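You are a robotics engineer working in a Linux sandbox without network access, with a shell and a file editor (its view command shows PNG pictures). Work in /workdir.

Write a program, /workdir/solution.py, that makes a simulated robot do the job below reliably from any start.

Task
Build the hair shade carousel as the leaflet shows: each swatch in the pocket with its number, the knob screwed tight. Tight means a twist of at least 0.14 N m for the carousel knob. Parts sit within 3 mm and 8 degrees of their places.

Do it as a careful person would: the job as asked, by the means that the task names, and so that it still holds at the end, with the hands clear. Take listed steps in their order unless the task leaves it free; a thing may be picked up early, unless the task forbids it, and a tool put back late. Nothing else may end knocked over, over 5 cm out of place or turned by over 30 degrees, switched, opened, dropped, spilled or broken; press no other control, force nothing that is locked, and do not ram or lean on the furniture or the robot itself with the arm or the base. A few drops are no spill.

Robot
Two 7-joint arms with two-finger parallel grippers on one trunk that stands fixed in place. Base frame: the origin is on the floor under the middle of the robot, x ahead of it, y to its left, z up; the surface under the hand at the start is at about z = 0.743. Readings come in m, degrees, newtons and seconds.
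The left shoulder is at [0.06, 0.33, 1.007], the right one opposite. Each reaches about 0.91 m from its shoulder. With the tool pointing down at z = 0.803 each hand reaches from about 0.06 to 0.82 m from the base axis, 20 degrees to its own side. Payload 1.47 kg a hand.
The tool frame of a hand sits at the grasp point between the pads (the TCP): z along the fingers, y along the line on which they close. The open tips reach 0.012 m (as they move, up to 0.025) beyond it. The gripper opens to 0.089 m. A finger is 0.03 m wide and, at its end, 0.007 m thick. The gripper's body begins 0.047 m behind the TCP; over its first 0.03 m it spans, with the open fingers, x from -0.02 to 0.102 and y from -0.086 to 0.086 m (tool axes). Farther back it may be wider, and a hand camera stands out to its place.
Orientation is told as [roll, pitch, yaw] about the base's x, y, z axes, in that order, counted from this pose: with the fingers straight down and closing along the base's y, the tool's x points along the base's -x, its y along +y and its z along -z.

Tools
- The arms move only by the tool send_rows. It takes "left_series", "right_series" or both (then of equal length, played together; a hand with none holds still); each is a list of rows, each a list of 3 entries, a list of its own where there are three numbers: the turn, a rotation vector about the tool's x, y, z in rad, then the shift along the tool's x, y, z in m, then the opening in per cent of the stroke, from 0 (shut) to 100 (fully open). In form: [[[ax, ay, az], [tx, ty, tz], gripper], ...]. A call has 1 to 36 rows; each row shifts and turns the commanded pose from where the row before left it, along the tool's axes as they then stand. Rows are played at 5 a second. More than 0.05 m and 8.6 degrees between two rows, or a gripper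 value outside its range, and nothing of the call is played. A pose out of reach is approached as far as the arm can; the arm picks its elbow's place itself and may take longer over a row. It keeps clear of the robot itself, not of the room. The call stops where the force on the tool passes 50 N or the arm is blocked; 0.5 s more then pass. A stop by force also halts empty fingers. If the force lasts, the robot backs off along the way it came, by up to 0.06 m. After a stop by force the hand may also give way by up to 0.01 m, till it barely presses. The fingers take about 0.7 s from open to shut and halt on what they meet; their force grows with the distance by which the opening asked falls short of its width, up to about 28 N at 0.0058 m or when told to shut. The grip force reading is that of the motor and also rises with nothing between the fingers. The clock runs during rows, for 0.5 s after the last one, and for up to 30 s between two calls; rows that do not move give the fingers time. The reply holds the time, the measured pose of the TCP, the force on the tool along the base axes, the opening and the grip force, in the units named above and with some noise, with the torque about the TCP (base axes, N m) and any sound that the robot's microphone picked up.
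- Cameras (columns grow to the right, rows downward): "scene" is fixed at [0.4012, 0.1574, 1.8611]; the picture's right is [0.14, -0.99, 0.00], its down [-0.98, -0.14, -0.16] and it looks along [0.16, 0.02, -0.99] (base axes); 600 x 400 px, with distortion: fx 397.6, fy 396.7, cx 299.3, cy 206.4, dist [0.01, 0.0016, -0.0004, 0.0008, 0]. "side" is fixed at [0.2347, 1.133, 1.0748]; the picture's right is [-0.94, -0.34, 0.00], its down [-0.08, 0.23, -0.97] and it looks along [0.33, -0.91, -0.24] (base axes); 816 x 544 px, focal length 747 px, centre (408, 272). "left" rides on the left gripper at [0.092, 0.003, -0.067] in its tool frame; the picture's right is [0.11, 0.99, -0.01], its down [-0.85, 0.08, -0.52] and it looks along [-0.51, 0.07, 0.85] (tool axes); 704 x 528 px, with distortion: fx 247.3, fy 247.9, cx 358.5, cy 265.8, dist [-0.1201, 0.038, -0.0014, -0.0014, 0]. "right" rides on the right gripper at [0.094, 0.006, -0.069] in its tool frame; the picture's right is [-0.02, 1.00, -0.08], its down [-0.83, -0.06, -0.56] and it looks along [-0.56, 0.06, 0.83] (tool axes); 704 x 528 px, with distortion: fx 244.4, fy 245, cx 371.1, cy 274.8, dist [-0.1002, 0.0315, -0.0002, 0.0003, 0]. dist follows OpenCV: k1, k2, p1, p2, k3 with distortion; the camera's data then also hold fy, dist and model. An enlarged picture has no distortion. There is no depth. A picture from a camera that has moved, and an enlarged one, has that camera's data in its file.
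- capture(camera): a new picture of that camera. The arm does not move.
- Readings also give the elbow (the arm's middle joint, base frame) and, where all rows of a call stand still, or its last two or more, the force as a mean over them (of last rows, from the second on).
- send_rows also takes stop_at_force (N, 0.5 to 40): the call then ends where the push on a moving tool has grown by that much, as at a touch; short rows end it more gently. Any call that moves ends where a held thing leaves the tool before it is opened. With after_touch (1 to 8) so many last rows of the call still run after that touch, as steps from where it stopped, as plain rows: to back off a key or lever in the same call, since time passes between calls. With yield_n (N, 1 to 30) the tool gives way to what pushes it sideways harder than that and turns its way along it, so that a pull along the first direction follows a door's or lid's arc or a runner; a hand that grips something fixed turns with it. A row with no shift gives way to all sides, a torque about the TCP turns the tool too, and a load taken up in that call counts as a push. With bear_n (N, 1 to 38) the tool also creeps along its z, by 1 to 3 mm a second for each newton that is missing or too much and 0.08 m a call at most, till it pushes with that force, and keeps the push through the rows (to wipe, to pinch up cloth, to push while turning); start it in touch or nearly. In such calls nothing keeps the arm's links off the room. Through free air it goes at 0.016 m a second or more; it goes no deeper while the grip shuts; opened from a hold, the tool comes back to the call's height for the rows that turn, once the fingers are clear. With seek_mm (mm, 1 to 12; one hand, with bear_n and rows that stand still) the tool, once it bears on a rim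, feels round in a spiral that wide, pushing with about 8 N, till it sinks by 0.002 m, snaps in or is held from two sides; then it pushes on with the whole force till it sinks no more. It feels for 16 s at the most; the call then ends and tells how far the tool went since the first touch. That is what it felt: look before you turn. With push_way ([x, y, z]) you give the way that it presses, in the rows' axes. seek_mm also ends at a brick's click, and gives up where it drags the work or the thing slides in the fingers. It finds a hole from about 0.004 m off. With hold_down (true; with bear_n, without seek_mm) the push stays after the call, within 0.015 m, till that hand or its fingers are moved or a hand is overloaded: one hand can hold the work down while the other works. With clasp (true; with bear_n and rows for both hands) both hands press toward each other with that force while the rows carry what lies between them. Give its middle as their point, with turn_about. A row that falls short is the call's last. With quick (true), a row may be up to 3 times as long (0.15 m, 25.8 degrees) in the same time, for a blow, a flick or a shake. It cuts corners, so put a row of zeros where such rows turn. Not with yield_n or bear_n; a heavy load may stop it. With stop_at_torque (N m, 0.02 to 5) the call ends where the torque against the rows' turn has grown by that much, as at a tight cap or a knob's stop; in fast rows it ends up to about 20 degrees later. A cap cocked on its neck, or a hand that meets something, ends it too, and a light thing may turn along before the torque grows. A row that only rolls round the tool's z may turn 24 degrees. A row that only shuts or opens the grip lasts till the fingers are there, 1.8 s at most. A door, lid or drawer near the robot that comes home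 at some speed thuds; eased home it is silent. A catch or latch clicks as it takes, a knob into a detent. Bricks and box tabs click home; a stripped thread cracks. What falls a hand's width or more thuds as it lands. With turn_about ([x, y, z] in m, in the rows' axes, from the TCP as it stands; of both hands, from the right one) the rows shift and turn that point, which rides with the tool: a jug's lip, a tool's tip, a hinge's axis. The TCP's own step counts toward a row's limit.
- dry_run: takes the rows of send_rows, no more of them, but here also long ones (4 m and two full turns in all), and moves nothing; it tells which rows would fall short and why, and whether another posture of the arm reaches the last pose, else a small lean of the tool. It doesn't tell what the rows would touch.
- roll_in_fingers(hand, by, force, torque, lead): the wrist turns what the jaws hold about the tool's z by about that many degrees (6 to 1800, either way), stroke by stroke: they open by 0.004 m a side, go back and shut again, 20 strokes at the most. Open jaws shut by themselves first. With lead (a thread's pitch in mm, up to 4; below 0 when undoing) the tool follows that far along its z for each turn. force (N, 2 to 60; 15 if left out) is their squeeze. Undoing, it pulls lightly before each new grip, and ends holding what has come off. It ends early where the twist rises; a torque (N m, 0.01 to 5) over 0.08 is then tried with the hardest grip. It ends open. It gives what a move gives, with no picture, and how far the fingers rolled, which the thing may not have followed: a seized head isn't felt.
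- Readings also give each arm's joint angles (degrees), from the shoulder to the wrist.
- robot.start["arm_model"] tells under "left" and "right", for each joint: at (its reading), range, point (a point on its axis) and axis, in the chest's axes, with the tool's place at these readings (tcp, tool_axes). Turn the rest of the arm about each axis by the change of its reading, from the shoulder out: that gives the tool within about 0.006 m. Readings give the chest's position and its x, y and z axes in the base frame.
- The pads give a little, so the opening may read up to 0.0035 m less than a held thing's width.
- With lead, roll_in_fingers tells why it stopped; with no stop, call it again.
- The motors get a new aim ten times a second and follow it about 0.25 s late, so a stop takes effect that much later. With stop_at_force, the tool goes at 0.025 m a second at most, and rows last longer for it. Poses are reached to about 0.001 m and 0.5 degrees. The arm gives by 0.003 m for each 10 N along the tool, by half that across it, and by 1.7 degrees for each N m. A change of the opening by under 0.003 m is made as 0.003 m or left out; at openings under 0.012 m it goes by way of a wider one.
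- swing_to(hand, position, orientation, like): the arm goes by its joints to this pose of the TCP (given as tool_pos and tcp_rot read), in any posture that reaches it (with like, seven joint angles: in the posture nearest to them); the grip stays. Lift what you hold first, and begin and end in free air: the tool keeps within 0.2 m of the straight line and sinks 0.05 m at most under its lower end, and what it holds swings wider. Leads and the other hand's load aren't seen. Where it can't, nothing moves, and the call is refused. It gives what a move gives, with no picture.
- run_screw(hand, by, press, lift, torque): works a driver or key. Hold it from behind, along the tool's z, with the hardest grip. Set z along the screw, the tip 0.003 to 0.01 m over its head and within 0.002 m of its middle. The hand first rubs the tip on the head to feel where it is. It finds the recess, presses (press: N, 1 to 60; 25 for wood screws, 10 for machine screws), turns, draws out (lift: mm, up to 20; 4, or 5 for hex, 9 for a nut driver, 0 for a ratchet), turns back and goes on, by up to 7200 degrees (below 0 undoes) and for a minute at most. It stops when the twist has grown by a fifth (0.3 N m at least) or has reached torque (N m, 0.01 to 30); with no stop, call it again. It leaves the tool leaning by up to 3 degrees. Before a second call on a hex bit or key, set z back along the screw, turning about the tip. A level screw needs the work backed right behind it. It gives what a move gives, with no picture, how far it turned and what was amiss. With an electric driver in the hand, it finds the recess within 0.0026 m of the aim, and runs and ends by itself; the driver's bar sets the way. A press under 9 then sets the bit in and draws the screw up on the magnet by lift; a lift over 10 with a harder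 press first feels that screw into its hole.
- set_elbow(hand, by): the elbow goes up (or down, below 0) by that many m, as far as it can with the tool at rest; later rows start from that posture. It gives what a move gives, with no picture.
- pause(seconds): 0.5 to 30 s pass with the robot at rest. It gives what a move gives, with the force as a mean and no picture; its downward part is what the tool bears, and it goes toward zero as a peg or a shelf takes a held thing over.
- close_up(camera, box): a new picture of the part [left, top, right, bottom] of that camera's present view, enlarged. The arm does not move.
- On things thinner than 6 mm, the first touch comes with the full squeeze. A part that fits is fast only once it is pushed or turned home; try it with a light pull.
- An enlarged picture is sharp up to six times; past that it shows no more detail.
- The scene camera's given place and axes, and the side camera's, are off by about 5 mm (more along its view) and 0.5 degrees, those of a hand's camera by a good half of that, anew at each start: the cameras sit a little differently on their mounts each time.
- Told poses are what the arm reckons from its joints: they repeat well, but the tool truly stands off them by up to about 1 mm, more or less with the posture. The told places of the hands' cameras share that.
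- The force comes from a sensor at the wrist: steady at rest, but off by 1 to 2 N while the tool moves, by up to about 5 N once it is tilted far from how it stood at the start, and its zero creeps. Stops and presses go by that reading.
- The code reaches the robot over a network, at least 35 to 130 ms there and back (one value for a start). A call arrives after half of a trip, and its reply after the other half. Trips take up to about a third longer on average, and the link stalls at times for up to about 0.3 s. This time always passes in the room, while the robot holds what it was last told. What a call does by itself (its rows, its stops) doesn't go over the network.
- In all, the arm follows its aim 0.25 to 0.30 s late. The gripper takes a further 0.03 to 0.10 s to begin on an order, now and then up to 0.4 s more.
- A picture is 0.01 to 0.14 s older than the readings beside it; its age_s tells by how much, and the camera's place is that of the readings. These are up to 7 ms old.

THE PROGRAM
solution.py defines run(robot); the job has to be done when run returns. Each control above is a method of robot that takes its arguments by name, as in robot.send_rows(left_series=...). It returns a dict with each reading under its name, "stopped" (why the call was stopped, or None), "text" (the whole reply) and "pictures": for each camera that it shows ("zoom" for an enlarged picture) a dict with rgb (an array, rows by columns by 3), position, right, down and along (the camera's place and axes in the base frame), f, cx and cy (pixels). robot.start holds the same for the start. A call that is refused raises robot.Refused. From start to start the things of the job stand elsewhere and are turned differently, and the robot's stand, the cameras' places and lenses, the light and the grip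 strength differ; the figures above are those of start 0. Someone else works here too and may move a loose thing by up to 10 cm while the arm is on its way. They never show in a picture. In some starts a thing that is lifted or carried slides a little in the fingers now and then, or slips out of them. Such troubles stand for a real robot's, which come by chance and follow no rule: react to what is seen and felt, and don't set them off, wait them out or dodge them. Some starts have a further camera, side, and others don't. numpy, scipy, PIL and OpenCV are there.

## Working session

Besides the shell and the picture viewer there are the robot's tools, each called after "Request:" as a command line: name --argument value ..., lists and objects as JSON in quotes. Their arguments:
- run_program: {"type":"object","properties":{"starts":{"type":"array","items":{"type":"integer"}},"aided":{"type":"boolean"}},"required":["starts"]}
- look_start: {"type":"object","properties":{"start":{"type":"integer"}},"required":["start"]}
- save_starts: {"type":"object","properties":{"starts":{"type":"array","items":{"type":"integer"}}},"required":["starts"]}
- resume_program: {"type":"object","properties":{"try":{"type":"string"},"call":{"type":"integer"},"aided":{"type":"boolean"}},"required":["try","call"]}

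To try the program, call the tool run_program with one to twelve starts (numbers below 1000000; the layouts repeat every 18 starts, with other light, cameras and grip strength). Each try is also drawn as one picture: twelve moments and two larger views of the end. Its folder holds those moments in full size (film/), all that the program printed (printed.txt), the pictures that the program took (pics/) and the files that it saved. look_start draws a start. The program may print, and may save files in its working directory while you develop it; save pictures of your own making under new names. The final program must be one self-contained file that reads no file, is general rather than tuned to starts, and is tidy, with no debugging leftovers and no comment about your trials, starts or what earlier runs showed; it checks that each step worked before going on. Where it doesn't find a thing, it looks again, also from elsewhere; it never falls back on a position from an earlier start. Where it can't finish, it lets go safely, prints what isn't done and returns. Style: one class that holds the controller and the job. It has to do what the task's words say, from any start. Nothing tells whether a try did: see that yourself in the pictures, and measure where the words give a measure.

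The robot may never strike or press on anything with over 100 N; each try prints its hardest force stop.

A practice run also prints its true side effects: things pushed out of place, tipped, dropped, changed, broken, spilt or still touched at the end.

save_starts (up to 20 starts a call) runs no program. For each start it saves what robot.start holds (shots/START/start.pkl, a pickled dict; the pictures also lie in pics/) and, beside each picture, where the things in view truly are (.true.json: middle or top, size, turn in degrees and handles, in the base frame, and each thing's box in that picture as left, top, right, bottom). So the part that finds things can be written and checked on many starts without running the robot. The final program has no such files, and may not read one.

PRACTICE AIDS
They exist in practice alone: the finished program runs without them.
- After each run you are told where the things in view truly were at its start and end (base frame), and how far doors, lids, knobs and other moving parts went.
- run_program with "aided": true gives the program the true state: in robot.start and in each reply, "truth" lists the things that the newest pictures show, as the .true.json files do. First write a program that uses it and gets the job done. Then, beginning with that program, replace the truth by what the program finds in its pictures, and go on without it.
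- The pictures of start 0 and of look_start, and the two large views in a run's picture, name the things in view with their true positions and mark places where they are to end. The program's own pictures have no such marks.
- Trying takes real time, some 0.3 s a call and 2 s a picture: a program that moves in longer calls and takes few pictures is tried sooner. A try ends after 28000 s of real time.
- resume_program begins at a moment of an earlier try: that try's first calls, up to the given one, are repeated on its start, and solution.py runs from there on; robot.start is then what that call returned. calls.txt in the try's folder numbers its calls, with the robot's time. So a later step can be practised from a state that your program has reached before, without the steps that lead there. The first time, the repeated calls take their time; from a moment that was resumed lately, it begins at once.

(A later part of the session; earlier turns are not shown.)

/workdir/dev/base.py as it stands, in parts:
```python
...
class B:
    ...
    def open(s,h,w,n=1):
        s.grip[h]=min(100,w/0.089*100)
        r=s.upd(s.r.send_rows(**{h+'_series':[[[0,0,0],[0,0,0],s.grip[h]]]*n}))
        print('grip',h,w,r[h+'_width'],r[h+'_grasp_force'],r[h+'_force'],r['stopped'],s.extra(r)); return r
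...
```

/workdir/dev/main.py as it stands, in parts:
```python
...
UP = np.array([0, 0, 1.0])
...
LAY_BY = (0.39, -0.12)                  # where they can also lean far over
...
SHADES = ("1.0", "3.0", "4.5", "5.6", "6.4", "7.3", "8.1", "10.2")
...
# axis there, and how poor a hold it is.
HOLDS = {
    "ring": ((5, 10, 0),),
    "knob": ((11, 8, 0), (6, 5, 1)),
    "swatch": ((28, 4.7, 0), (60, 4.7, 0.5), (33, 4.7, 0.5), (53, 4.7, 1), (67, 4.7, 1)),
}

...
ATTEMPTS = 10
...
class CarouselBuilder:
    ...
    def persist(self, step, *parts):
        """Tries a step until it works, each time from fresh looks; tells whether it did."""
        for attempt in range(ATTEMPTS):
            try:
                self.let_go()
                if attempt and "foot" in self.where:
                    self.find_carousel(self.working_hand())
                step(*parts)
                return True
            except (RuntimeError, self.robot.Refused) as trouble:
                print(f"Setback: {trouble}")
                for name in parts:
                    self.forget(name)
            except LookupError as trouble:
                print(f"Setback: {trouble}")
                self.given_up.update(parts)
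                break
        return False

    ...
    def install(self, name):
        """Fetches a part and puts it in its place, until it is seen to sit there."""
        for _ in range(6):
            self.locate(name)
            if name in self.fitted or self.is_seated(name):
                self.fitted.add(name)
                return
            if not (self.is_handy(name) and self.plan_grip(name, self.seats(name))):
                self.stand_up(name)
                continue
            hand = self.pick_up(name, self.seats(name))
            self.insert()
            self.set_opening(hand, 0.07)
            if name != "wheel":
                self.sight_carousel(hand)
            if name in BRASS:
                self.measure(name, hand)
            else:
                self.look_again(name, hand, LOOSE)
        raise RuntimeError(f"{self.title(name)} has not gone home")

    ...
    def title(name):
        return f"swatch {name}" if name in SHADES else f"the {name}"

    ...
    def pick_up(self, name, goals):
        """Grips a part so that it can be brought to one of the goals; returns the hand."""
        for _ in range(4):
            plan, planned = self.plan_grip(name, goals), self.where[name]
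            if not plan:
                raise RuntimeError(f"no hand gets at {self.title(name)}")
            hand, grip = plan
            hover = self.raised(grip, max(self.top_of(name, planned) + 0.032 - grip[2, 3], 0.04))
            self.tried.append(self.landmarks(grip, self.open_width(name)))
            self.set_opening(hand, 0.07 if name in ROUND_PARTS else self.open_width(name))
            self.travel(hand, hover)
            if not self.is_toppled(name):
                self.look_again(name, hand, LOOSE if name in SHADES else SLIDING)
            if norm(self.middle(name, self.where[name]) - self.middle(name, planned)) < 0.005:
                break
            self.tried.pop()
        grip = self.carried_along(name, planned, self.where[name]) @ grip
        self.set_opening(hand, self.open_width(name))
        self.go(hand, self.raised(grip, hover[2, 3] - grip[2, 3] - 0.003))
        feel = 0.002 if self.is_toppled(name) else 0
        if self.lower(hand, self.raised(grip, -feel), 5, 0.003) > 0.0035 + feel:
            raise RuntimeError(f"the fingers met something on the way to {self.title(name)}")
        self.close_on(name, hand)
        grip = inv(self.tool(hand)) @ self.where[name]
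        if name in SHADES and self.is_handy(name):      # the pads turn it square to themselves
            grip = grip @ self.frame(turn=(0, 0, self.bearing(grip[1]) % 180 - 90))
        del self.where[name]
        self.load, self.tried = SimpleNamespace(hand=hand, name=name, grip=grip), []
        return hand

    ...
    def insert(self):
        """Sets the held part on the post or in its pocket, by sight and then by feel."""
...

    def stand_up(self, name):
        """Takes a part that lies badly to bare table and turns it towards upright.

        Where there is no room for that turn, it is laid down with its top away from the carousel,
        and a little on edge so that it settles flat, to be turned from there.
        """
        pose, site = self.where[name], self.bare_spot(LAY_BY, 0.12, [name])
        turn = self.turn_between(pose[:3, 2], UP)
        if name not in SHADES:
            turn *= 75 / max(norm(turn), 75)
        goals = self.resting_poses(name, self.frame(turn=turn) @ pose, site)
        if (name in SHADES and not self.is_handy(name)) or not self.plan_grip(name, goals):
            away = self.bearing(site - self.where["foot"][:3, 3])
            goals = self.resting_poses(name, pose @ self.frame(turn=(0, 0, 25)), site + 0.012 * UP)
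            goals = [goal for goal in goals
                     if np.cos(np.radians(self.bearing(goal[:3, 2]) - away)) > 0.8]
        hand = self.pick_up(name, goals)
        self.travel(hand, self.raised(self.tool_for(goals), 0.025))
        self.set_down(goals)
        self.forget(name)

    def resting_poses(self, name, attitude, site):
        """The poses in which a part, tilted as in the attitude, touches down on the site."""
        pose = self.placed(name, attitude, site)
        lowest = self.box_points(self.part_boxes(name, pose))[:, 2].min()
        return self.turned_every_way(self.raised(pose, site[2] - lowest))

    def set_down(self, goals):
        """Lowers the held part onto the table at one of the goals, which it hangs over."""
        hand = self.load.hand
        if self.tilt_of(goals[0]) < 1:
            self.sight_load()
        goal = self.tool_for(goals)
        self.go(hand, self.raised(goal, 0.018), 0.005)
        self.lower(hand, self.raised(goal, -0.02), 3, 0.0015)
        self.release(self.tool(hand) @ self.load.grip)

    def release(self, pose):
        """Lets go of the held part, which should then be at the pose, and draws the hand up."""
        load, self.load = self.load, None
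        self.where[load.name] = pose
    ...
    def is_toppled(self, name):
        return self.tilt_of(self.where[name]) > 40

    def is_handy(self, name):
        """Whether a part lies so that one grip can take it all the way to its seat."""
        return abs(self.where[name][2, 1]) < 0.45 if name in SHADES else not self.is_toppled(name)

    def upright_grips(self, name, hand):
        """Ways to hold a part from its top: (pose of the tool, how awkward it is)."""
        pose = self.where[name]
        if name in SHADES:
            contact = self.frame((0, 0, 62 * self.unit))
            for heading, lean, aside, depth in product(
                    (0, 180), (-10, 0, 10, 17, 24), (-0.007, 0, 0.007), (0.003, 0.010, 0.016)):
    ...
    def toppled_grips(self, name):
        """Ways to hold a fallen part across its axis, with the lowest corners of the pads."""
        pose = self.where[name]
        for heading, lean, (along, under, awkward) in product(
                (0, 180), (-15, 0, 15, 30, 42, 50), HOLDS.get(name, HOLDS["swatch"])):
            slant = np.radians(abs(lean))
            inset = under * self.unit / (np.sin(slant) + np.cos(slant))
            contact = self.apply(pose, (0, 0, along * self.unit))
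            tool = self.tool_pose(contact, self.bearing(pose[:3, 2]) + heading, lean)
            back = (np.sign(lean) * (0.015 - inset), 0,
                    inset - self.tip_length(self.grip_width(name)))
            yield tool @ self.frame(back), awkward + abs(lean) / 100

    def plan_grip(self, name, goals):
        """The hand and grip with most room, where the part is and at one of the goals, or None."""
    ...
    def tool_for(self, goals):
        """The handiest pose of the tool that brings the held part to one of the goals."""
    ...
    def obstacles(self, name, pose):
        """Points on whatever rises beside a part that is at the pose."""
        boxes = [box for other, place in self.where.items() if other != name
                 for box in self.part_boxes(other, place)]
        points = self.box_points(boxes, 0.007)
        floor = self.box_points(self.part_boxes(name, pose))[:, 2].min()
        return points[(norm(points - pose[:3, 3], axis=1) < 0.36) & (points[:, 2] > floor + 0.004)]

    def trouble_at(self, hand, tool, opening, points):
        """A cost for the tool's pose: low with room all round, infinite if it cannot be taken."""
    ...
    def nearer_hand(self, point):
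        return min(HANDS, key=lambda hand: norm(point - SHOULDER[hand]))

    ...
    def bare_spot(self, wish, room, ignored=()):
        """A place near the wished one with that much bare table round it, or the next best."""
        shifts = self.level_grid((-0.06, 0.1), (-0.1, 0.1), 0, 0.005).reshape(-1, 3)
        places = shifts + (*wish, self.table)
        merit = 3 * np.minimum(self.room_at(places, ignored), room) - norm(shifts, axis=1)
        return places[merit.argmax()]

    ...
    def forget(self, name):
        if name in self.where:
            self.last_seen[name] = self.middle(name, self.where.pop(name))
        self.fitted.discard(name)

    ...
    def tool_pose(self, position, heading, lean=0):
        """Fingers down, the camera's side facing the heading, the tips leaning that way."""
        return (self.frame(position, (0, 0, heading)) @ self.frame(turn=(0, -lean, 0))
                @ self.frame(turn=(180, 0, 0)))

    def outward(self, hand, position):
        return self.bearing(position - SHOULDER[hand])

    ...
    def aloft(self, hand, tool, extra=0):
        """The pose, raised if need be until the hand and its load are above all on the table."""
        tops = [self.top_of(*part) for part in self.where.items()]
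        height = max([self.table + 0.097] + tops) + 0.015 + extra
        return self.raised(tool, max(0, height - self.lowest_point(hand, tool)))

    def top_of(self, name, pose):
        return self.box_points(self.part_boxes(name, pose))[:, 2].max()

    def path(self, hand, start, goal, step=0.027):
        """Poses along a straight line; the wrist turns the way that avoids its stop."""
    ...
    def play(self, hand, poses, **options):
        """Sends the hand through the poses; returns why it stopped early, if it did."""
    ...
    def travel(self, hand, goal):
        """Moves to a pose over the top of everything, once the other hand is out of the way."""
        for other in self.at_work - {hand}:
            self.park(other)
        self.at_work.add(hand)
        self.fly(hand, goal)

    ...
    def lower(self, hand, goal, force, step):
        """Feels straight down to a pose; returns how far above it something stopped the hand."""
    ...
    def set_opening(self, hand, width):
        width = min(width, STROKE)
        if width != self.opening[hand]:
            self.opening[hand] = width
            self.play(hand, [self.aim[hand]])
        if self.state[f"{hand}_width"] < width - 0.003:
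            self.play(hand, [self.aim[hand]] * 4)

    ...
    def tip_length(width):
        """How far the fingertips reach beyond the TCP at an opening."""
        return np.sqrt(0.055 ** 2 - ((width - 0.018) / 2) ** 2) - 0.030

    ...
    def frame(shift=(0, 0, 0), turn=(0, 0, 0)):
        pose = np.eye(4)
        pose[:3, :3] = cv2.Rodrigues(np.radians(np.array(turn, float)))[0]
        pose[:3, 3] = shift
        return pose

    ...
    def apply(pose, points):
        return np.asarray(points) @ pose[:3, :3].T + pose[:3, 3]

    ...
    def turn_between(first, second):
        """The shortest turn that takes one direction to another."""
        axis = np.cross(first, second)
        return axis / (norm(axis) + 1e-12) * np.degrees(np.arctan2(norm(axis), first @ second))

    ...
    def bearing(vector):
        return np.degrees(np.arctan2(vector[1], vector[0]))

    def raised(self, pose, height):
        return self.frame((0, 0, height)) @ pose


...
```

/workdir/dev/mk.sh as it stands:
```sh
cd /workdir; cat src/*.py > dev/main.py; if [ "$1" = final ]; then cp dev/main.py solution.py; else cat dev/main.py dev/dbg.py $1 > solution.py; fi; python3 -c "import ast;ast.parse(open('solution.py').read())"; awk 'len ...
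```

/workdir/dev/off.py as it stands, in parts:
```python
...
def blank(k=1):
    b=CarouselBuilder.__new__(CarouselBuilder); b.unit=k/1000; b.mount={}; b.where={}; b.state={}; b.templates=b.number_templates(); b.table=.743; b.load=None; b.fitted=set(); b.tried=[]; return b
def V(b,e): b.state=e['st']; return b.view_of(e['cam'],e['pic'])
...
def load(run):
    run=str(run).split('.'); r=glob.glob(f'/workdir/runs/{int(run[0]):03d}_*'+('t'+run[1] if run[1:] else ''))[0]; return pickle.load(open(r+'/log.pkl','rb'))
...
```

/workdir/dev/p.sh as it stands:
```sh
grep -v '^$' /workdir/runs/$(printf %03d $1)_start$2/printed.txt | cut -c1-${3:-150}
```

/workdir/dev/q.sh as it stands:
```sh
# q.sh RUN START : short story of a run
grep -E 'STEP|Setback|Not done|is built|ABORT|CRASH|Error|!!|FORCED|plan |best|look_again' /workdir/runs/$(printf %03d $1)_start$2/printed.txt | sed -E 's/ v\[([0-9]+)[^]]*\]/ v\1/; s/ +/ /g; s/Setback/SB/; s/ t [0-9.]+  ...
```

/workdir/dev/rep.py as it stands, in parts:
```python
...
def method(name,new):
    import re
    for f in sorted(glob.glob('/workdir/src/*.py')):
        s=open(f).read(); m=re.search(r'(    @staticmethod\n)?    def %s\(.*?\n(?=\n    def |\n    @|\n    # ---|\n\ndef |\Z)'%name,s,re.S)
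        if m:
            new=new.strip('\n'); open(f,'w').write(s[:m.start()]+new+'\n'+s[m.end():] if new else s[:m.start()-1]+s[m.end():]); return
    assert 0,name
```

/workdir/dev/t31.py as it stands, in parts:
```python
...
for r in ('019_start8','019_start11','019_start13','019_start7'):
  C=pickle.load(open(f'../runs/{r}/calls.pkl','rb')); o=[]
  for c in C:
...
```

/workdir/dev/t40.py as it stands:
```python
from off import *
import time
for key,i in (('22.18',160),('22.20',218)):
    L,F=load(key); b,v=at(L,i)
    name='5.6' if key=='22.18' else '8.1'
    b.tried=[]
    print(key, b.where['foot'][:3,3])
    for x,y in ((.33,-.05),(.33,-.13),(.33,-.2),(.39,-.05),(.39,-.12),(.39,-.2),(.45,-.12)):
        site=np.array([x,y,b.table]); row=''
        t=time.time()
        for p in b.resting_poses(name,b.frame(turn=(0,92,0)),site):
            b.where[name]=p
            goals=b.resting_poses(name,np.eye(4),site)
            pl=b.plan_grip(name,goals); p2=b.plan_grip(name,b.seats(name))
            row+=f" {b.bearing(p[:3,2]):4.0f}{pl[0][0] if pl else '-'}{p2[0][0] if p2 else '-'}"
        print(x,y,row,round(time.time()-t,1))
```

View /workdir/v/a.png

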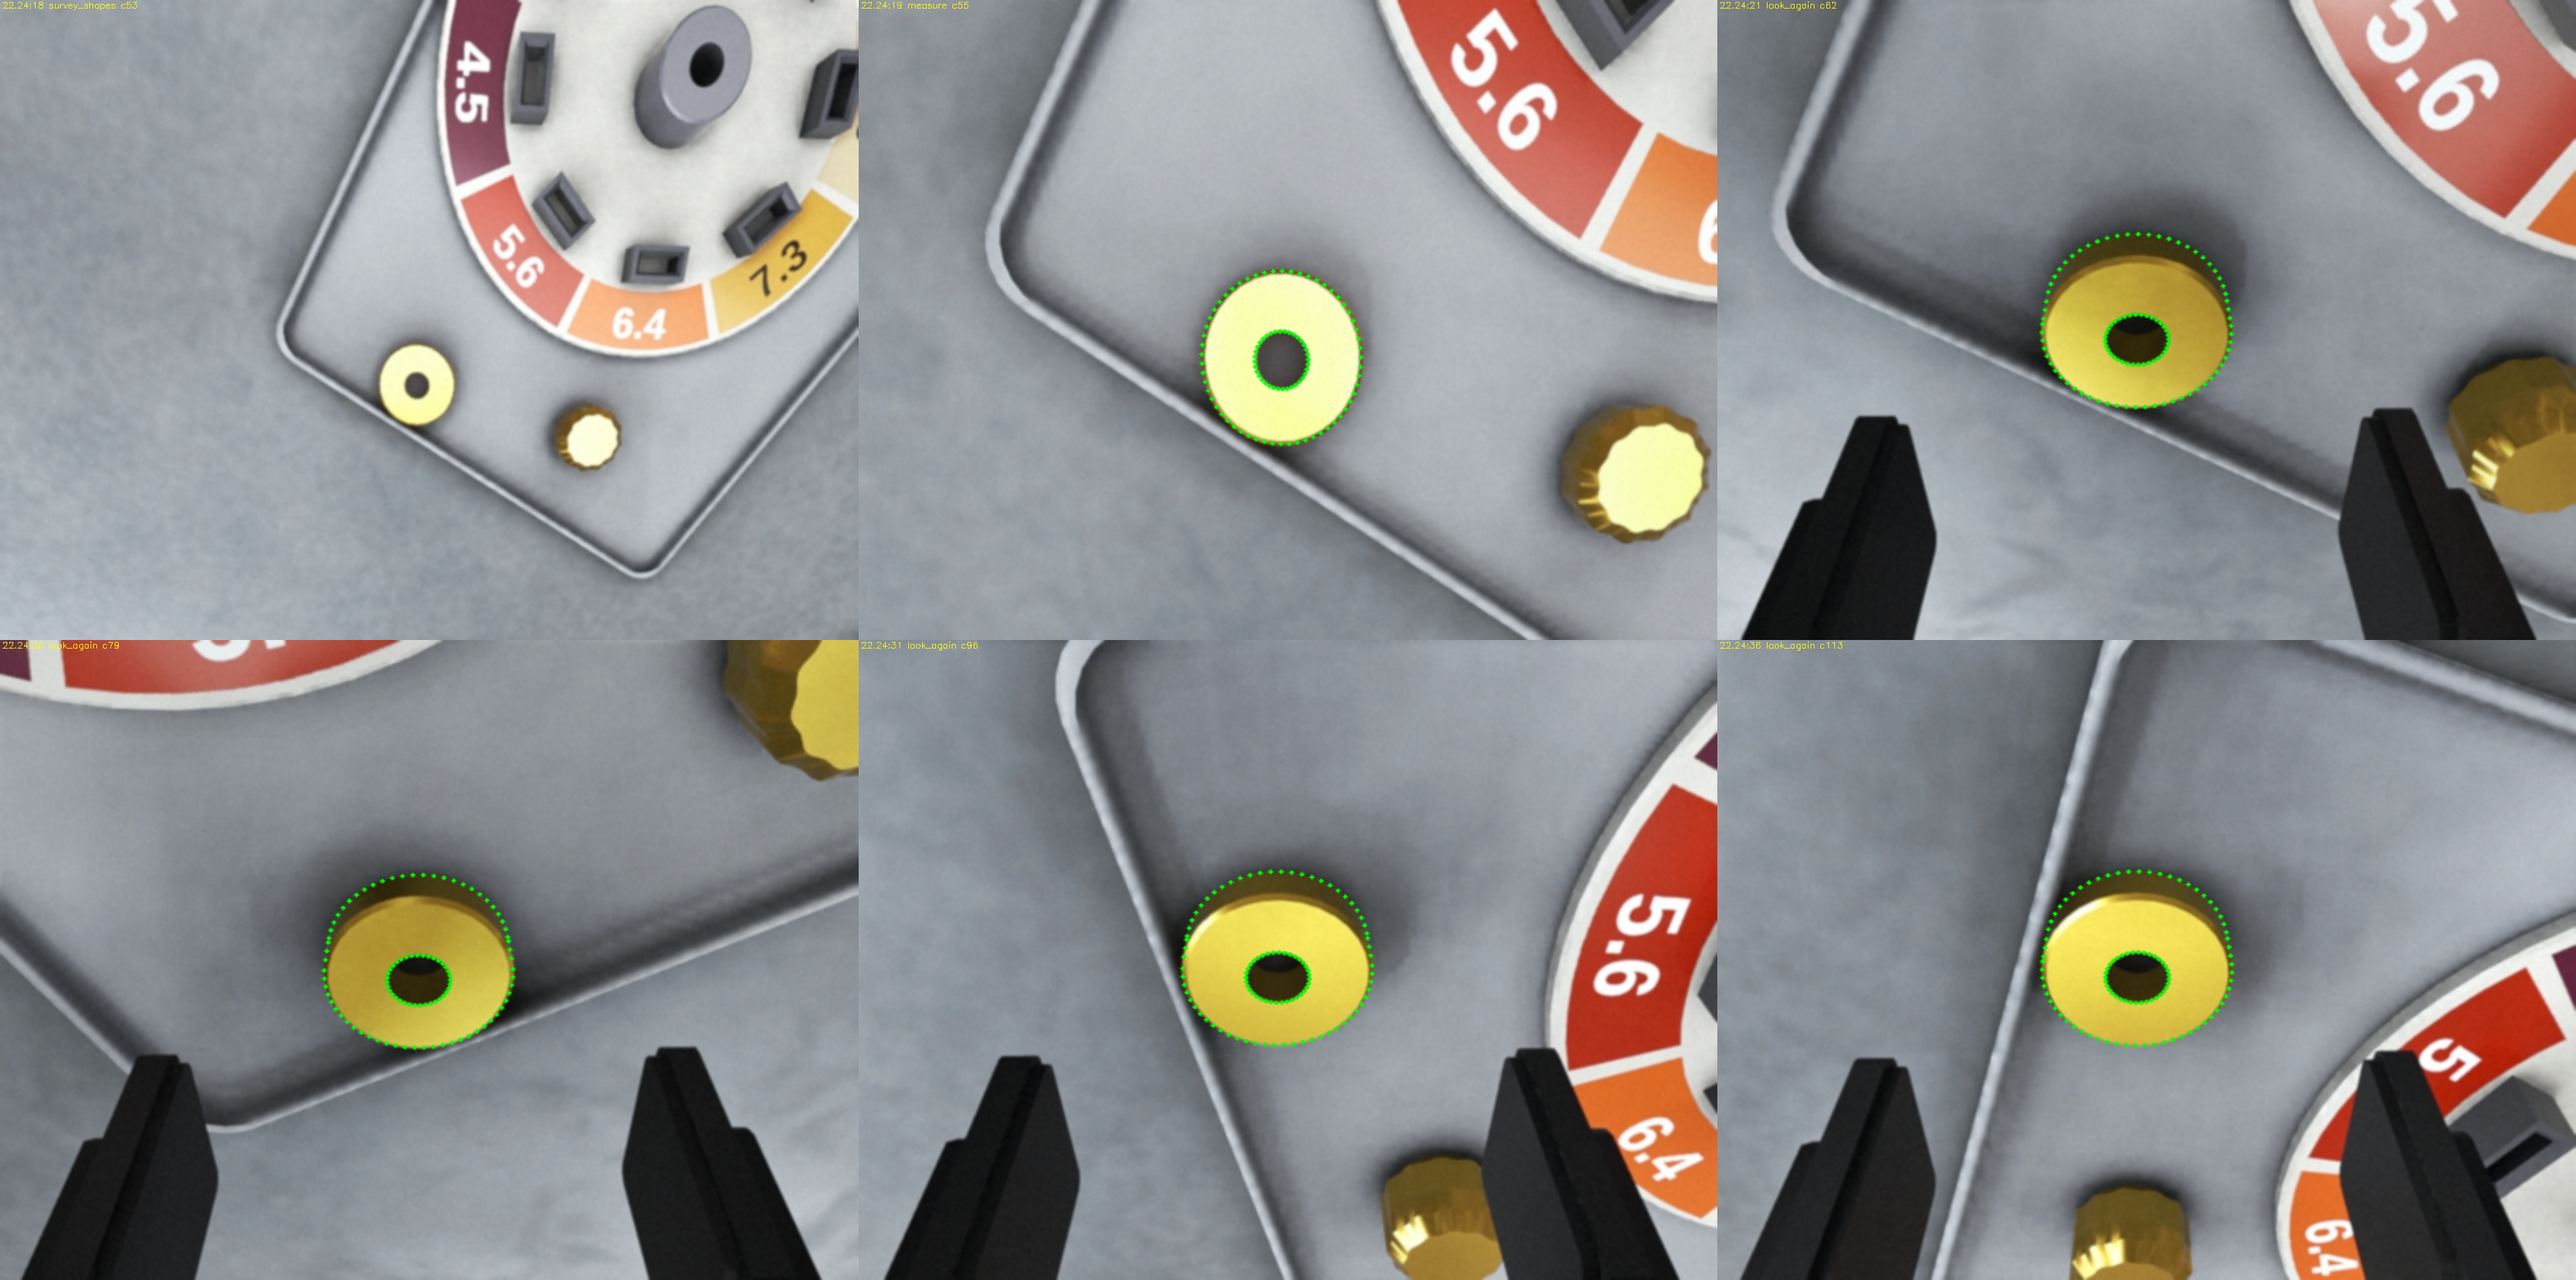

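```bash
cd /workdir/dev; sed -i "s/b.tried=\[\]; return b/b.tried=[]; b.lens={h:SimpleNamespace(pose=b.frame((.092,.003,-.067))) for h in HANDS}; return b/" off.py; python3 t40.py
```

```text
22.18 [0.4  0.13 0.74]
0.33 -0.05     0ll   30l-   60--   90--  120--  150--  180-- -150-- -120--  -90l-  -60r-  -30r- 3.5
0.33 -0.13     0rl   30ll   60ll   90--  120r-  150--  180-- -150-- -120--  -90--  -60r-  -30r- 5.1
0.33 -0.2     0--   30ll   60ll   90r-  120r-  150--  180-- -150-- -120--  -90r-  -60r-  -30r- 4.7
0.39 -0.05     0rl   30ll   60--   90--  120--  150r-  180-- -150-- -120--  -90ll  -60r-  -30-- 6.6
0.39 -0.12     0--   30ll   60ll   90--  120r-  150r-  180-- -150-- -120--  -90r-  -60r-  -30-- 6.4
0.39 -0.2     0--   30--   60rl   90r-  120r-  150--  180-- -150-- -120--  -90r-  -60r-  -30r- 6.1
0.45 -0.12     0--   30ll   60ll   90--  120r-  150r-  180-- -150-- -120ll  -90r-  -60r-  -30-- 4.8
22.20 [0.43 0.12 0.74]
0.33 -0.05     0l-   30--   60--   90r-  120--  150--  180-- -150-- -120--  -90l-  -60r-  -30r- 3.6
0.33 -0.13     0r-   30l-   60--   90r-  120r-  150--  180-- -150-- -120--  -90--  -60r-  -30r- 3.4
0.33 -0.2     0--   30l-   60--   90r-  120r-  150--  180-- -150-- -120--  -90r-  -60r-  -30r- 2.7
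0.39 -0.05     0l-   30--   60--   90--  120--  150r-  180-- -150-- -120--  -90l-  -60r-  -30r- 4.0
0.39 -0.12     0r-   30l-   60--   90--  120r-  150r-  180-- -150-- -120--  -90r-  -60r-  -30r- 4.0
0.39 -0.2     0--   30l-   60--   90r-  120r-  150--  180-- -150-- -120--  -90r-  -60r-  -30r- 3.5
0.45 -0.12     0--   30l-   60--   90--  120r-  150r-  180-- -150-- -120l-  -90r-  -60r-  -30r- 4.1
```

```bash
cd /workdir/dev; cat > t41.py <<'E'
import pickle,glob,sys,numpy as np
for d in sorted(glob.glob('/workdir/runs/0[12][0-9]_*')):
    try: C=pickle.load(open(d+'/calls.pkl','rb'))
    except Exception: continue
    P=open(d+'/printed.txt').read().split('\n')
    for i,(n,c,a,r) in enumerate(C):
        h='left' if 'left_series' in a else 'right' if 'right_series' in a else None
        if not h or i<3: continue
        p=C[i-1][3]
        if r[h+'_width']<0.003 and p[h+'_width']>0.003 and p[h+'_grasp_force']>10:
            # when gripped
            j=i-1
            while C[j][3][h+'_grasp_force']>10: j-=1
            g=C[j+1][3]
            print(d[14:],n,h,'w',p[h+'_width'],'F',p[h+'_grasp_force'],'from',np.round(g[h+'_tool_pos'],3),'to',np.round(r[h+'_tool_pos'],3),'dt',round(r['time']-g['time'],1),'calls',i-j-1,str(r['stopped'])[:30],r.get('heard'))
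E
python3 t41.py; grep -c SLID ../runs/01[89]*/printed.txt ../runs/02*/printed.txt | sed 's/..\/runs\///; s/\/printed.txt//' | tr '\n' ' '
```

```text
019_start12 93 left w 0.0356 F 27.8 from [0.69  0.614 0.787] to [0.69  0.615 0.85 ] dt 3.0 calls 2 stopped in row 6 (left hand):  None
019_start16 108 left w 0.036 F 21.5 from [0.623 0.657 0.783] to [0.624 0.656 0.837] dt 2.8 calls 2 stopped in row 6 (left hand):  None
019_start16 128 left w 0.0356 F 22.1 from [0.622 0.657 0.784] to [0.531 0.392 0.891] dt 5.9 calls 2 stopped in row 21 (left hand): thud
021_start23 410 right w 0.008 F 27.7 from [ 0.821 -0.213  0.786] to [ 0.821 -0.213  0.836] dt 2.6 calls 2 stopped in row 5 (right hand): None
021_start23 935 right w 0.0259 F 27.7 from [ 0.712 -0.155  0.814] to [0.539 0.1   0.947] dt 6.3 calls 2 stopped in row 23 (right hand) thud
022_start23 378 right w 0.0253 F 27.7 from [ 0.765 -0.201  0.835] to [ 0.765 -0.201  0.894] dt 1.8 calls 1 stopped in row 6 (right hand): None
022_start23 518 right w 0.0237 F 28.2 from [ 0.817 -0.226  0.783] to [ 0.41  -0.182  0.877] dt 13.2 calls 4 stopped in row 8 (right hand): thud
022_start23 735 right w 0.0232 F 27.9 from [ 0.402 -0.185  0.771] to [ 0.409 -0.135  0.825] dt 9.4 calls 3 stopped in row 18 (right hand) None
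022_start24 829 right w 0.0232 F 27.9 from [ 0.365 -0.128  0.763] to [ 0.353 -0.124  0.908] dt 5.0 calls 2 stopped in row 18 (right hand) thud
018_start1:0 018_start4:2 019_start10:1 019_start11:1 019_start12:1 019_start13:0 019_start14:0 019_start15:0 019_start16:1 019_start17:0 019_start7:2 019_start8:1 020_start8:0 021_start18:0 021_start20:0 021_start21:0 021_start23:2 022_start18:0 022_start20:0 022_start23:2 022_start24:2 
```

```bash
cd /workdir; cat > /tmp/e.py <<'E'
import sys; sys.path.insert(0,'dev'); from rep import *
rep("5, 0.003) > 0.0035 + feel:","5, 0.003) > 0.0055:")
rep('''tells whether it did."""
        for attempt in range(ATTEMPTS):''','''tells whether it did."""
        self.tried = []
        for attempt in range(ATTEMPTS):''')
method('stand_up','''    def stand_up(self, name):
        """Takes a part that lies badly to bare table and turns it towards upright.

        Where there is no room for that turn, it is laid down crosswise to the right arm, and a
        little on edge so that it settles flat, to be turned from there. Where there is no room
        for the fingers either, it is dragged clear.
        """
        pose, site = self.where[name], self.bare_spot(LAY_BY, 0.12, [name])
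        turn = self.turn_between(pose[:3, 2], UP)
        if name not in SHADES:
            turn *= 75 / max(norm(turn), 75)
        goals = self.resting_poses(name, self.frame(turn=turn) @ pose, site)
        if (name in SHADES and not self.is_handy(name)) or not self.plan_grip(name, goals):
            swing = self.outward("right", site) - 90 - self.bearing(pose[:3, 2])
            lying = self.frame(turn=(0, 0, swing)) @ pose @ self.frame(turn=(0, 0, 25))
            goals = self.resting_poses(name, lying, site + 0.012 * UP)[:1]
        if len(self.tried) < 4 and self.plan_grip(name, goals):
            hand = self.pick_up(name, goals)
            self.travel(hand, self.raised(self.tool_for(goals), 0.025))
            self.set_down(goals)
        else:
            self.drag_clear(name)
        self.forget(name)

    def drag_clear(self, name):
        """Presses lightly on a part with shut fingers and draws it towards bare table."""
        pose, self.tried = self.where[name], []
        hand, points = self.nearer_hand(pose[:3, 3]), self.obstacles(name, pose)
        height = self.top_of(name, pose) + self.tip_length(0)
        spots = self.apply(pose, [along * self.unit * UP for along, _, _ in self.holds(name)])
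        touch = min((self.tool_pose((*spot[:2], height), heading)
                     for spot, heading in product(spots, range(0, 360, 15))),
                    key=lambda tool: self.trouble_at(hand, tool, 0, points))
        way = self.bare_spot(touch[:2, 3], 0.07)[:2] - touch[:2, 3]
        drag = self.frame((*0.04 * way / max(norm(way), 0.04), -0.0012))
        self.travel(hand, self.aloft(hand, touch))
        self.set_opening(hand, 0)
        if not 0 < self.lower(hand, self.raised(touch, -0.02), 3, 0.0015) < 0.025:
            raise RuntimeError(f"no hand gets at {self.title(name)}")
        self.play(hand, [self.raised(self.aim[hand], -0.0012)] * 2)
        self.play(hand, self.path(hand, self.aim[hand], drag @ self.aim[hand], 0.003),
                  stop_at_force=6)
''')
rep("drag = self.frame((*0.04 * way / max(norm(way), 0.04), -0.0012))","drag = self.frame((*0.04 * way / max(norm(way), 0.04), 0))")
method('is_handy','''    def is_handy(self, name):
        """Whether a part lies so that one grip may take it all the way to its seat."""
        if self.is_toppled(name) and (name not in SHADES or self.tried):
            return False
        return name not in SHADES or abs(self.where[name][2, 1]) < 0.45

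    @staticmethod
    def holds(name):
        return HOLDS["swatch" if name in SHADES else name]
''')
rep('''(-15, 0, 15, 30, 42, 50), HOLDS.get(name, HOLDS["swatch"])):''','''(-15, 0, 15, 30, 42, 50), self.holds(name)):''')
rep('''HOLDS = {
    "ring": ((5, 10, 0),),
''','''HOLDS = {
    "foot": ((55, 6, 0),),
    "ring": ((5, 10, 0),),
    "wheel": ((24, 10, 0),),
''')
E
python3 /tmp/e.py; cat dev/res.py; python3 dev/res.py 22.24 | tail -32
```

```text
# res.py RUN.START [SNAP 'code'] : build solution.py that goes on from a saved controller state
import sys,pickle,base64,zlib,os
r,s=sys.argv[1].split('.'); d=f'/workdir/runs/{int(r):03d}_start{s}'
S=pickle.load(open(d+'/snaps.pkl','rb')); C=pickle.load(open(d+'/calls.pkl','rb'))
if len(sys.argv)<3: print(list(S)); sys.exit()
n=int(sys.argv[2]); code=sys.argv[3].replace('\n','\n    ')
open('/tmp/extra.py','w').write(f'''
def _rest(b):
    for _ in range(3):
        for step, shade in product((b.locate, b.install), SHADES):
            if shade not in b.given_up: b.persist(step, shade)
        b.persist(b.inspect)
        if b.fitted >= set(SHADES): break
    b.persist(b.clear_hands); print('is built' if b.fitted >= set(SHADES) else 'Not done',b.fitted)
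def _go(b):
    import base64,zlib
    global _LIM
    b.__dict__.update(_pk.loads(zlib.decompress(base64.b64decode({base64.b64encode(zlib.compress(S[n]))!r}))))
    {code}
''')
os.system('sh /workdir/dev/mk.sh /tmp/extra.py')
print('resume at call',max(c[0] for c in C if c[0]<=n and c[1]!='close_up'))
[0, 19, 49, 65, 82, 99, 135, 156, 178, 279, 294, 307, 328, 349, 370, 383, 404, 423, 446, 465, 488, 507, 526, 549, 572, 585, 681, 687, 711, 829, 900, 915, 936, 957, 994, 1016, 1023, 1029, 1059, 1091, 1120, 1149, 1178, 1206, 1234, 1262, 1293]
```

```bash
cd /workdir; cat > /tmp/e.py <<'E'
import sys; sys.path.insert(0,'dev'); from rep import *
method('drag_clear','''    def drag_clear(self, name):
        """Presses lightly on a part with shut fingers and draws it towards bare table."""
        pose, self.tried = self.where[name], []
        hand, points = self.nearer_hand(pose[:3, 3]), self.obstacles(name, pose)
        height = self.top_of(name, pose) + self.tip_length(0)
        spots = self.apply(pose, [along * self.unit * UP for along, _, _ in self.holds(name)])
        touch = min((self.tool_pose((*spot[:2], height), heading)
                     for spot, heading in product(spots, range(0, 360, 15))),
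                    key=lambda tool: self.trouble_at(hand, tool, 0, points))
        if self.trouble_at(hand, touch, 0, points) == np.inf:
            raise RuntimeError(f"no hand gets at {self.title(name)}")
        way = self.bare_spot(touch[:2, 3], 0.07)[:2] - touch[:2, 3]
        self.travel(hand, self.aloft(hand, touch))
        self.set_opening(hand, 0)
        if 0 < self.lower(hand, self.raised(touch, -0.02), 3, 0.0015) < 0.025:
            pressed = self.raised(self.aim[hand], -0.0012)
            dragged = self.frame((*0.04 * way / max(norm(way), 0.04), 0)) @ pressed
            self.play(hand, [pressed] * 2)
            self.play(hand, self.path(hand, pressed, dragged, 0.003), stop_at_force=6)
''')
E
python3 /tmp/e.py; python3 dev/res.py 22.24 383 "_LIM=100
b.persist(b.install,'5.6')
b.persist(b.clear_hands)"
```

```text
1682 dev/main.py
resume at call 383
```

Request:
resume_program --try "022_start24" --call 383 --aided true

```text
start 24: the program ran to its end; ended at 985 s after 21 calls; force stops 0; side effects: shade was dropped, not set down; picture: runs/023_start24/film.png
truly, at the start (base frame, m): carousel foot middle [0.604, 0.125, 0.776], turned -123.0 degrees; bearing ring middle [0.462, 0.505, 0.745], turned -3.0 degrees; shade wheel middle [0.611, 0.445, 0.757], turned 110.0 degrees; black hair swatch middle [0.514, -0.164, 0.782], turned 98.0 degrees; brown hair swatch middle [0.712, -0.07, 0.782], turned -100.0 degrees; purple hair swatch middle [0.579, -0.106, 0.782], turned 104.0 degrees; red hair swatch middle [0.614, -0.186, 0.782], turned 83.0 degrees; orange hair swatch middle [0.663, -0.17, 0.782], turned 97.0 degrees; gold hair swatch middle [0.646, -0.071, 0.782], turned 107.0 degrees; beige hair swatch middle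 [0.734, -0.168, 0.782], turned -88.0 degrees; cream hair swatch middle [0.527, -0.049, 0.782], turned 91.0 degrees; carousel knob middle [0.472, 0.415, 0.751], turned 104.0 degrees; swatch tray middle [0.63, -0.123, 0.745], turned -89.0 degrees
truly, at the end (base frame, m): carousel foot middle [0.408, 0.119, 0.776], turned -128.0 degrees; bearing ring middle [0.408, 0.12, 0.765], turned -131.0 degrees; shade wheel middle [0.408, 0.119, 0.787], turned 60.0 degrees; black hair swatch middle [0.463, 0.087, 0.818], turned 60.0 degrees; brown hair swatch middle [0.469, 0.135, 0.818], turned -75.0 degrees; purple hair swatch middle [0.44, 0.173, 0.818], turned 150.0 degrees; red hair swatch middle [0.531, 0.012, 0.74], turned 85.0 degrees; orange hair swatch middle [0.663, -0.17, 0.782], turned 97.0 degrees; gold hair swatch middle [0.646, -0.071, 0.782], turned 107.0 degrees; beige hair swatch middle [0.734, -0.168, 0.782], turned -88.0 degrees; cream hair swatch middle [0.527, -0.049, 0.782], turned 91.0 degrees; carousel knob middle [0.408, 0.119, 0.817], turned -8.0 degrees; swatch tray middle [0.63, -0.123, 0.745], turned -89.0 degrees; carousel tray middle [0.576, 0.435, 0.741], turned -100.0 degrees; shade carousel leaflet middle [0.908, 0.136, 0.868], turned -87.0 degrees
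```

```bash
cd /workdir; sh dev/p.sh 23 24 | grep -v best0; python3 dev/res.py 22.20
```

```text
STEP install 5.6 call 3 t 934.7 cpu 1
  fit 5.6 v[0] survey_labels q0.76 [488.1  18.1 745.7] tilt 90.3 ERR [-1.7 -0.1  5.4] ttilt 92
  fit 5.6 v[1, 2, 3, 4, 5, 6, 7] best1 q0.77 [491.5  14.5 742. ] tilt 92.5 ERR [ 2.1 -1.   0.2] ttilt 92
CRASH          ~~~~~~~~~~~~~~~^^^^^^^^^
  File "solution.py", line 216, in persist
    step(*parts)
    ~~~~^^^^^^^^
  File "solution.py", line 258, in install
    self.stand_up(name)
    ~~~~~~~~~~~~~^^^^^^
  File "solution.py", line 454, in stand_up
    pose, site = self.where[name], self.bare_spot(LAY_BY, 0.12, [name])
                                   ~~~~~~~~~~~~~~^^^^^^^^^^^^^^^^^^^^^^
  File "solution.py", line 733, in bare_spot
    merit = 3 * np.minimum(self.room_at(places, ignored), room) - norm(shifts, axis=1)
                           ~~~~~~~~~~~~^^^^^^^^^^^^^^^^^
  File "solution.py", line 721, in room_at
    shown = self.table_colours(grid)
  File "solution.py", line 708, in table_colours
    return np.log(self.sample(self.scene.image, self.project(self.scene, grid)) + 12)
                              ^^^^^^^^^^^^^^^^
AttributeError: 'NoneType' object has no attribute 'image'
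[0, 17, 47, 82, 103, 128, 248, 263, 278, 282, 303, 326, 355, 368, 418, 439, 469, 487, 503, 519, 535, 551, 567, 583, 599, 615, 628, 759, 815, 836, 843, 858, 874, 890, 906, 922, 938, 954, 970, 986, 1002, 1008, 1022, 1038, 1054, 1070, 1086, 1102, 1118]
```

```bash
cd /workdir; sed -i "s/^    {code}/    b.clear_hands(); b.scene=b.picture('scene',np.array([.56,.15,b.table]),0.7)\n    {code}/" dev/res.py; python3 dev/res.py 22.24 383 "_LIM=100
b.persist(b.install,'5.6')
b.persist(b.clear_hands)"
```

```text
1682 dev/main.py
resume at call 383
```

Request:
resume_program --try "022_start24" --call 383 --aided true

```text
start 24: the program ran to its end; ended at 2013 s after 360 calls; force stops 0; side effects: shade is still touched; picture: runs/024_start24/film.png
truly, at the start (base frame, m): carousel foot middle [0.604, 0.125, 0.776], turned -123.0 degrees; bearing ring middle [0.462, 0.505, 0.745], turned -3.0 degrees; shade wheel middle [0.611, 0.445, 0.757], turned 110.0 degrees; black hair swatch middle [0.514, -0.164, 0.782], turned 98.0 degrees; brown hair swatch middle [0.712, -0.07, 0.782], turned -100.0 degrees; purple hair swatch middle [0.579, -0.106, 0.782], turned 104.0 degrees; red hair swatch middle [0.614, -0.186, 0.782], turned 83.0 degrees; orange hair swatch middle [0.663, -0.17, 0.782], turned 97.0 degrees; gold hair swatch middle [0.646, -0.071, 0.782], turned 107.0 degrees; beige hair swatch middle [0.734, -0.168, 0.782], turned -88.0 degrees; cream hair swatch middle [0.527, -0.049, 0.782], turned 91.0 degrees; carousel knob middle [0.472, 0.415, 0.751], turned 104.0 degrees; swatch tray middle [0.63, -0.123, 0.745], turned -89.0 degrees
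truly, at the end (base frame, m): carousel foot middle [0.408, 0.119, 0.776], turned -128.0 degrees; shade wheel middle [0.408, 0.119, 0.787], turned 60.0 degrees; black hair swatch middle [0.463, 0.087, 0.818], turned 60.0 degrees; brown hair swatch middle [0.469, 0.135, 0.818], turned -75.0 degrees; purple hair swatch middle [0.44, 0.173, 0.818], turned 150.0 degrees; red hair swatch middle [0.393, 0.18, 0.914], turned 15.0 degrees; orange hair swatch middle [0.663, -0.17, 0.782], turned 97.0 degrees; gold hair swatch middle [0.646, -0.071, 0.782], turned 107.0 degrees; beige hair swatch middle [0.734, -0.168, 0.782], turned -88.0 degrees; cream hair swatch middle [0.527, -0.049, 0.782], turned 91.0 degrees; carousel knob middle [0.408, 0.119, 0.817], turned -8.0 degrees; carousel tray middle [0.576, 0.435, 0.741], turned -100.0 degrees; swatch tray middle [0.63, -0.123, 0.745], turned -89.0 degrees
```

```bash
cd /workdir; sh dev/p.sh 24 24 | grep -v best0; python3 dev/res.py 22.20 469 "_LIM=100
b.persist(b.install,'7.3')
b.persist(b.clear_hands)"
```

```text
STEP install 5.6 call 5 t 942.1 cpu 1
  fit 5.6 v[1] survey_labels q0.76 [488.3  18.4 745.6] tilt 90.5 ERR [-1.5 -0.4  5.2] ttilt 92
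  fit 5.6 v[2, 3, 4, 5, 6, 7, 8] best1 q0.92 [491.4  14.6 742.3] tilt 92.3 ERR [ 1.9 -1.1  0.6] ttilt 92
  plan 5.6 left spin 28 lean 15 [-22.9  -0.   62. ]
  lower 25 left 0.0 F [0.3, 1.4, 0.2] w 0.0329
  lower 28 left 14.3 F [0.6, 1.2, 1.2] w 0.0329
Setback: the fingers met something on the way to swatch 5.6
  fit wheel v[9] find_carousel q0.88 [408.4 118.2 770.5] tilt 0.2 ERR [ 0.4 -0.8  0.8] ttilt 0
  fit 10.2 v[10] survey_labels q0.89 [527.8 -51.6 738.4] tilt 0.0 ERR [ 0.9 -2.6 -1.9] ttilt 0
  fit 5.6 v[10] survey_labels q0.83 [491.7  14.2 741.4] tilt 90.9 ERR [ 2.3 -1.2  0.7] ttilt 92
  fit 5.6 v[11, 12, 13, 14, 15, 16, 17] best1 q0.91 [491.3  14.4 742.2] tilt 92.2 ERR [ 1.8 -1.1  0.6] ttilt 92
  plan 5.6 left spin 28 lean 15 [-22.9   0.2  62. ]
  lower 51 left 0.0 F [0.0, 1.2, 0.3] w 0.0329
  lower 54 left 14.4 F [0.1, 1.6, 0.8] w 0.0329
Setback: the fingers met something on the way to swatch 5.6
  fit wheel v[18] find_carousel q0.88 [408.5 118.5 770.4] tilt 0.2 ERR [ 0.5 -0.4  0.7] ttilt 0
  fit 10.2 v[19] survey_labels q0.88 [527.6 -51.4 739.2] tilt 0.0 ERR [ 0.6 -2.4 -1.1] ttilt 0
  fit 5.6 v[19] survey_labels q0.81 [491.6  14.6 741.6] tilt 89.6 ERR [ 2.1 -1.3  1.9] ttilt 92
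  fit 5.6 v[20, 21, 22, 23, 24, 25, 26] best1 q0.91 [491.4  14.5 742.5] tilt 92.1 ERR [ 2.  -1.1  1. ] ttilt 92
  plan 5.6 left spin 29 lean 15 [22.9  0.  47.8]
  lower 77 left 0.0 F [-0.4, 1.0, -0.2] w 0.0324
  lower 80 left 13.1 F [-0.2, 1.2, 0.5] w 0.0324
Setback: the fingers met something on the way to swatch 5.6
  fit wheel v[27] find_carousel q0.89 [408.7 118.4 770.9] tilt 0.3 ERR [ 0.7 -0.6  1.2] ttilt 0
  fit 10.2 v[28] survey_labels q0.88 [527.3 -51.5 739. ] tilt 0.0 ERR [ 0.3 -2.5 -1.3] ttilt 0
  fit 5.6 v[28] survey_labels q0.79 [490.4  15.5 743. ] tilt 90.0 ERR [ 0.9 -0.9  3. ] ttilt 92
  fit 5.6 v[29, 30, 31, 32, 33, 34, 35] best1 q0.92 [491.5  14.3 741.9] tilt 92.8 ERR [ 2.1 -1.4 -0.1] ttilt 92
  plan 5.6 left spin 28 lean 15 [22.9  0.  61.8]
  lower 106 left 0.0 F [-0.4, 1.1, -0.2] w 0.0324
  lower 109 left 15.0 F [-0.5, 1.2, 0.3] w 0.0324
Setback: the fingers met something on the way to swatch 5.6
  fit wheel v[36] find_carousel q0.88 [408.5 118.1 770.6] tilt 0.3 ERR [ 0.5 -0.8  0.9] ttilt 0
  fit 10.2 v[37] survey_labels q0.84 [526.4 -50.4 740.5] tilt 0.0 ERR [-0.6 -1.4  0.2] ttilt 0
  fit 5.6 v[37] survey_labels q0.85 [490.2  15.3 743.7] tilt 91.0 ERR [ 0.7 -0.9  3. ] ttilt 92
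  fit 10.2 v[38] survey_labels q0.92 [526.7 -49.9 740.1] tilt 0.0 ERR [-0.2 -0.8 -0.2] ttilt 0
  fit 5.6 v[39, 40, 41, 42, 43, 44, 45] best1 q0.93 [491.3  14.4 742.5] tilt 93.4 ERR [ 1.8 -1.3  0.1] ttilt 92
  lower 138 left 17.1 F [-0.8, 1.2, -0.2] w 0.0
  fit 10.2 v[46] survey_labels q0.87 [526.9 -50.7 739.8] tilt 0.0 ERR [-0.  -1.7 -0.5] ttilt 0
  fit 5.6 v[47] survey_labels q0.73 [506.3  44.2 747.9] tilt 92.3 ERR [-4.  -2.7  6.2] ttilt 92
  fit 5.6 v[48, 49, 50, 51, 52, 53, 54] best1 q0.95 [512.   47.5 742.7] tilt 93.0 ERR [ 1.5 -0.9  0.5] ttilt 92
  plan 5.6 left spin 26 lean 15 [-22.8  -0.2  22. ]
  lower 169 left 0.0 F [-0.9, 0.8, -0.4] w 0.0329
  lower 172 left 0.6 F [-0.8, 1.5, 0.1] w 0.0329
  lower 176 left 0.0 F [-0.6, 0.9, -0.2] w 0.0232
  lower 179 left 8.9 F [-0.7, 0.7, -0.3] w 0.0232
  fit 5.6 v[55] survey_labels q0.90 [350.7 -99.4 744.1] tilt 92.4 ERR [ 0.8 -2.7  2.4] ttilt 92
  fit 5.6 v[56, 57, 58, 59, 60, 61] best1 q0.97 [350.9 -97.7 741.9] tilt 92.2 ERR [ 1.  -1.   0.3] ttilt 92
  plan 5.6 right spin 99 lean 50 [-23.   -0.   69.2]
  lower 201 left 0.0 F [1.6, 0.1, -1.3] w 0.0324
  lower 205 left 2.4 F [1.4, -0.1, -0.8] w 0.0324
  stop 208 stopped in row 7 (right hand): the held thing left the tool; the commanded pose is now the
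Setback: swatch 5.6 slipped out of the fingers
  fit wheel v[62] find_carousel q0.89 [408.1 118.5 770. ] tilt 0.2 ERR [ 0.1 -0.4  0.3] ttilt 0
  fit 5.6 v[63] survey_labels q0.85 [ 382.  -107.4  742.3] tilt 92.6 ERR [-0.9 -1.9  0.4] ttilt 92
  fit 5.6 v[64, 65, 66, 67, 68, 69] best1 q0.90 [ 382.7 -107.2  742.3] tilt 92.1 ERR [-0.5 -1.7  0.7] ttilt 92
  plan 5.6 left spin -49 lean 15 [22.9  0.2 22.3]
  lower 228 left 0.0 F [-1.1, 1.6, -0.7] w 0.0324
  lower 231 left 0.0 F [-0.9, 1.8, 0.2] w 0.0324
  lower 235 left 0.0 F [-1.1, 1.3, -0.5] w 0.0232
  lower 239 left 9.6 F [-0.9, 1.8, 0.1] w 0.0232
  fit 5.6 v[70] survey_labels q0.90 [351.1 -98.2 743.4] tilt 92.5 ERR [ 0.6 -3.   1.6] ttilt 92
  plan 5.6 right spin 98 lean 50 [23.1  0.  69.1]
  lower 260 left 0.0 F [1.5, -0.2, -1.6] w 0.0324
  lower 263 left 2.4 F [1.3, -0.2, -1.1] w 0.032
Setback: swatch 5.6 is not held so that it can be set down
  lower 268 left 49.8 F [1.6, -0.2, -1.4] w 0.0269
  fit wheel v[77] find_carousel q0.90 [408.1 118.7 770.3] tilt 0.2 ERR [ 0.1 -0.2  0.6] ttilt 0
  fit 5.6 v[78] survey_labels q0.90 [ 349.2 -100.2  743.9] tilt 92.5 ERR [ 0.6 -3.   2.1] ttilt 92
  plan 5.6 right spin 98 lean 50 [23.1  0.  69.1]
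  lower 290 left 0.0 F [1.4, -0.4, -1.5] w 0.0329
  lower 294 left 2.3 F [1.5, -0.5, -0.9] w 0.0329
Setback: swatch 5.6 is not held so that it can be set down
  lower 299 left 50.0 F [1.6, -0.4, -0.9] w 0.0269
  fit wheel v[85] find_carousel q0.90 [407.8 119.1 770.1] tilt 0.2 ERR [-0.1  0.2  0.4] ttilt 0
  fit 5.6 v[86] survey_labels q0.88 [ 349.9 -100.3  743.3] tilt 92.5 ERR [ 0.5 -1.9  1.5] ttilt 92
  plan 5.6 right spin 100 lean 50 [23.1 -0.  76.2]
  lower 321 left 0.0 F [1.7, -0.3, -1.3] w 0.032
  lower 324 left 2.6 F [1.3, -0.5, -0.8] w 0.032
  !! 327 heard thud
  stop 327 stopped in row 27 (right hand): the held thing left the tool; the commanded pose is now th
Setback: swatch 5.6 slipped out of the fingers
  fit wheel v[93] find_carousel q0.90 [408.3 118.9 769.9] tilt 0.2 ERR [ 0.3 -0.1  0.2] ttilt 0
  fit 5.6 v[94] survey_labels q0.86 [ 282.6 -138.4  744.8] tilt 92.2 ERR [-1.3  4.2  3.2] ttilt 92
  fit 5.6 v[95, 96, 97, 98, 99] best1 q0.95 [ 283.7 -142.3  742.8] tilt 92.6 ERR [0.3 0.2 0.9] ttilt 92
  plan 5.6 right spin -143 lean 50 [-23.1  -0.1  69. ]
  lower 351 left 0.0 F [-0.6, 0.8, -2.0] w 0.0329
  lower 355 left 1.9 F [-0.8, 0.9, -1.7] w 0.0329
  fit 5.6 v[100] sight_load q0.98 [391.5 179.8 873.1] tilt 1.4 ERR [-0.5 -0.3  0.8] ttilt 1
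  fit wheel v[101] sight_carousel q0.96 [407.8 119.5 769.5] tilt 0.1 ERR [-0.1  0.5 -0.2] ttilt 0
Setback: swatch 5.6 is not held so that it can be set down
ABORT picture limit
1682 dev/main.py
resume at call 469
```

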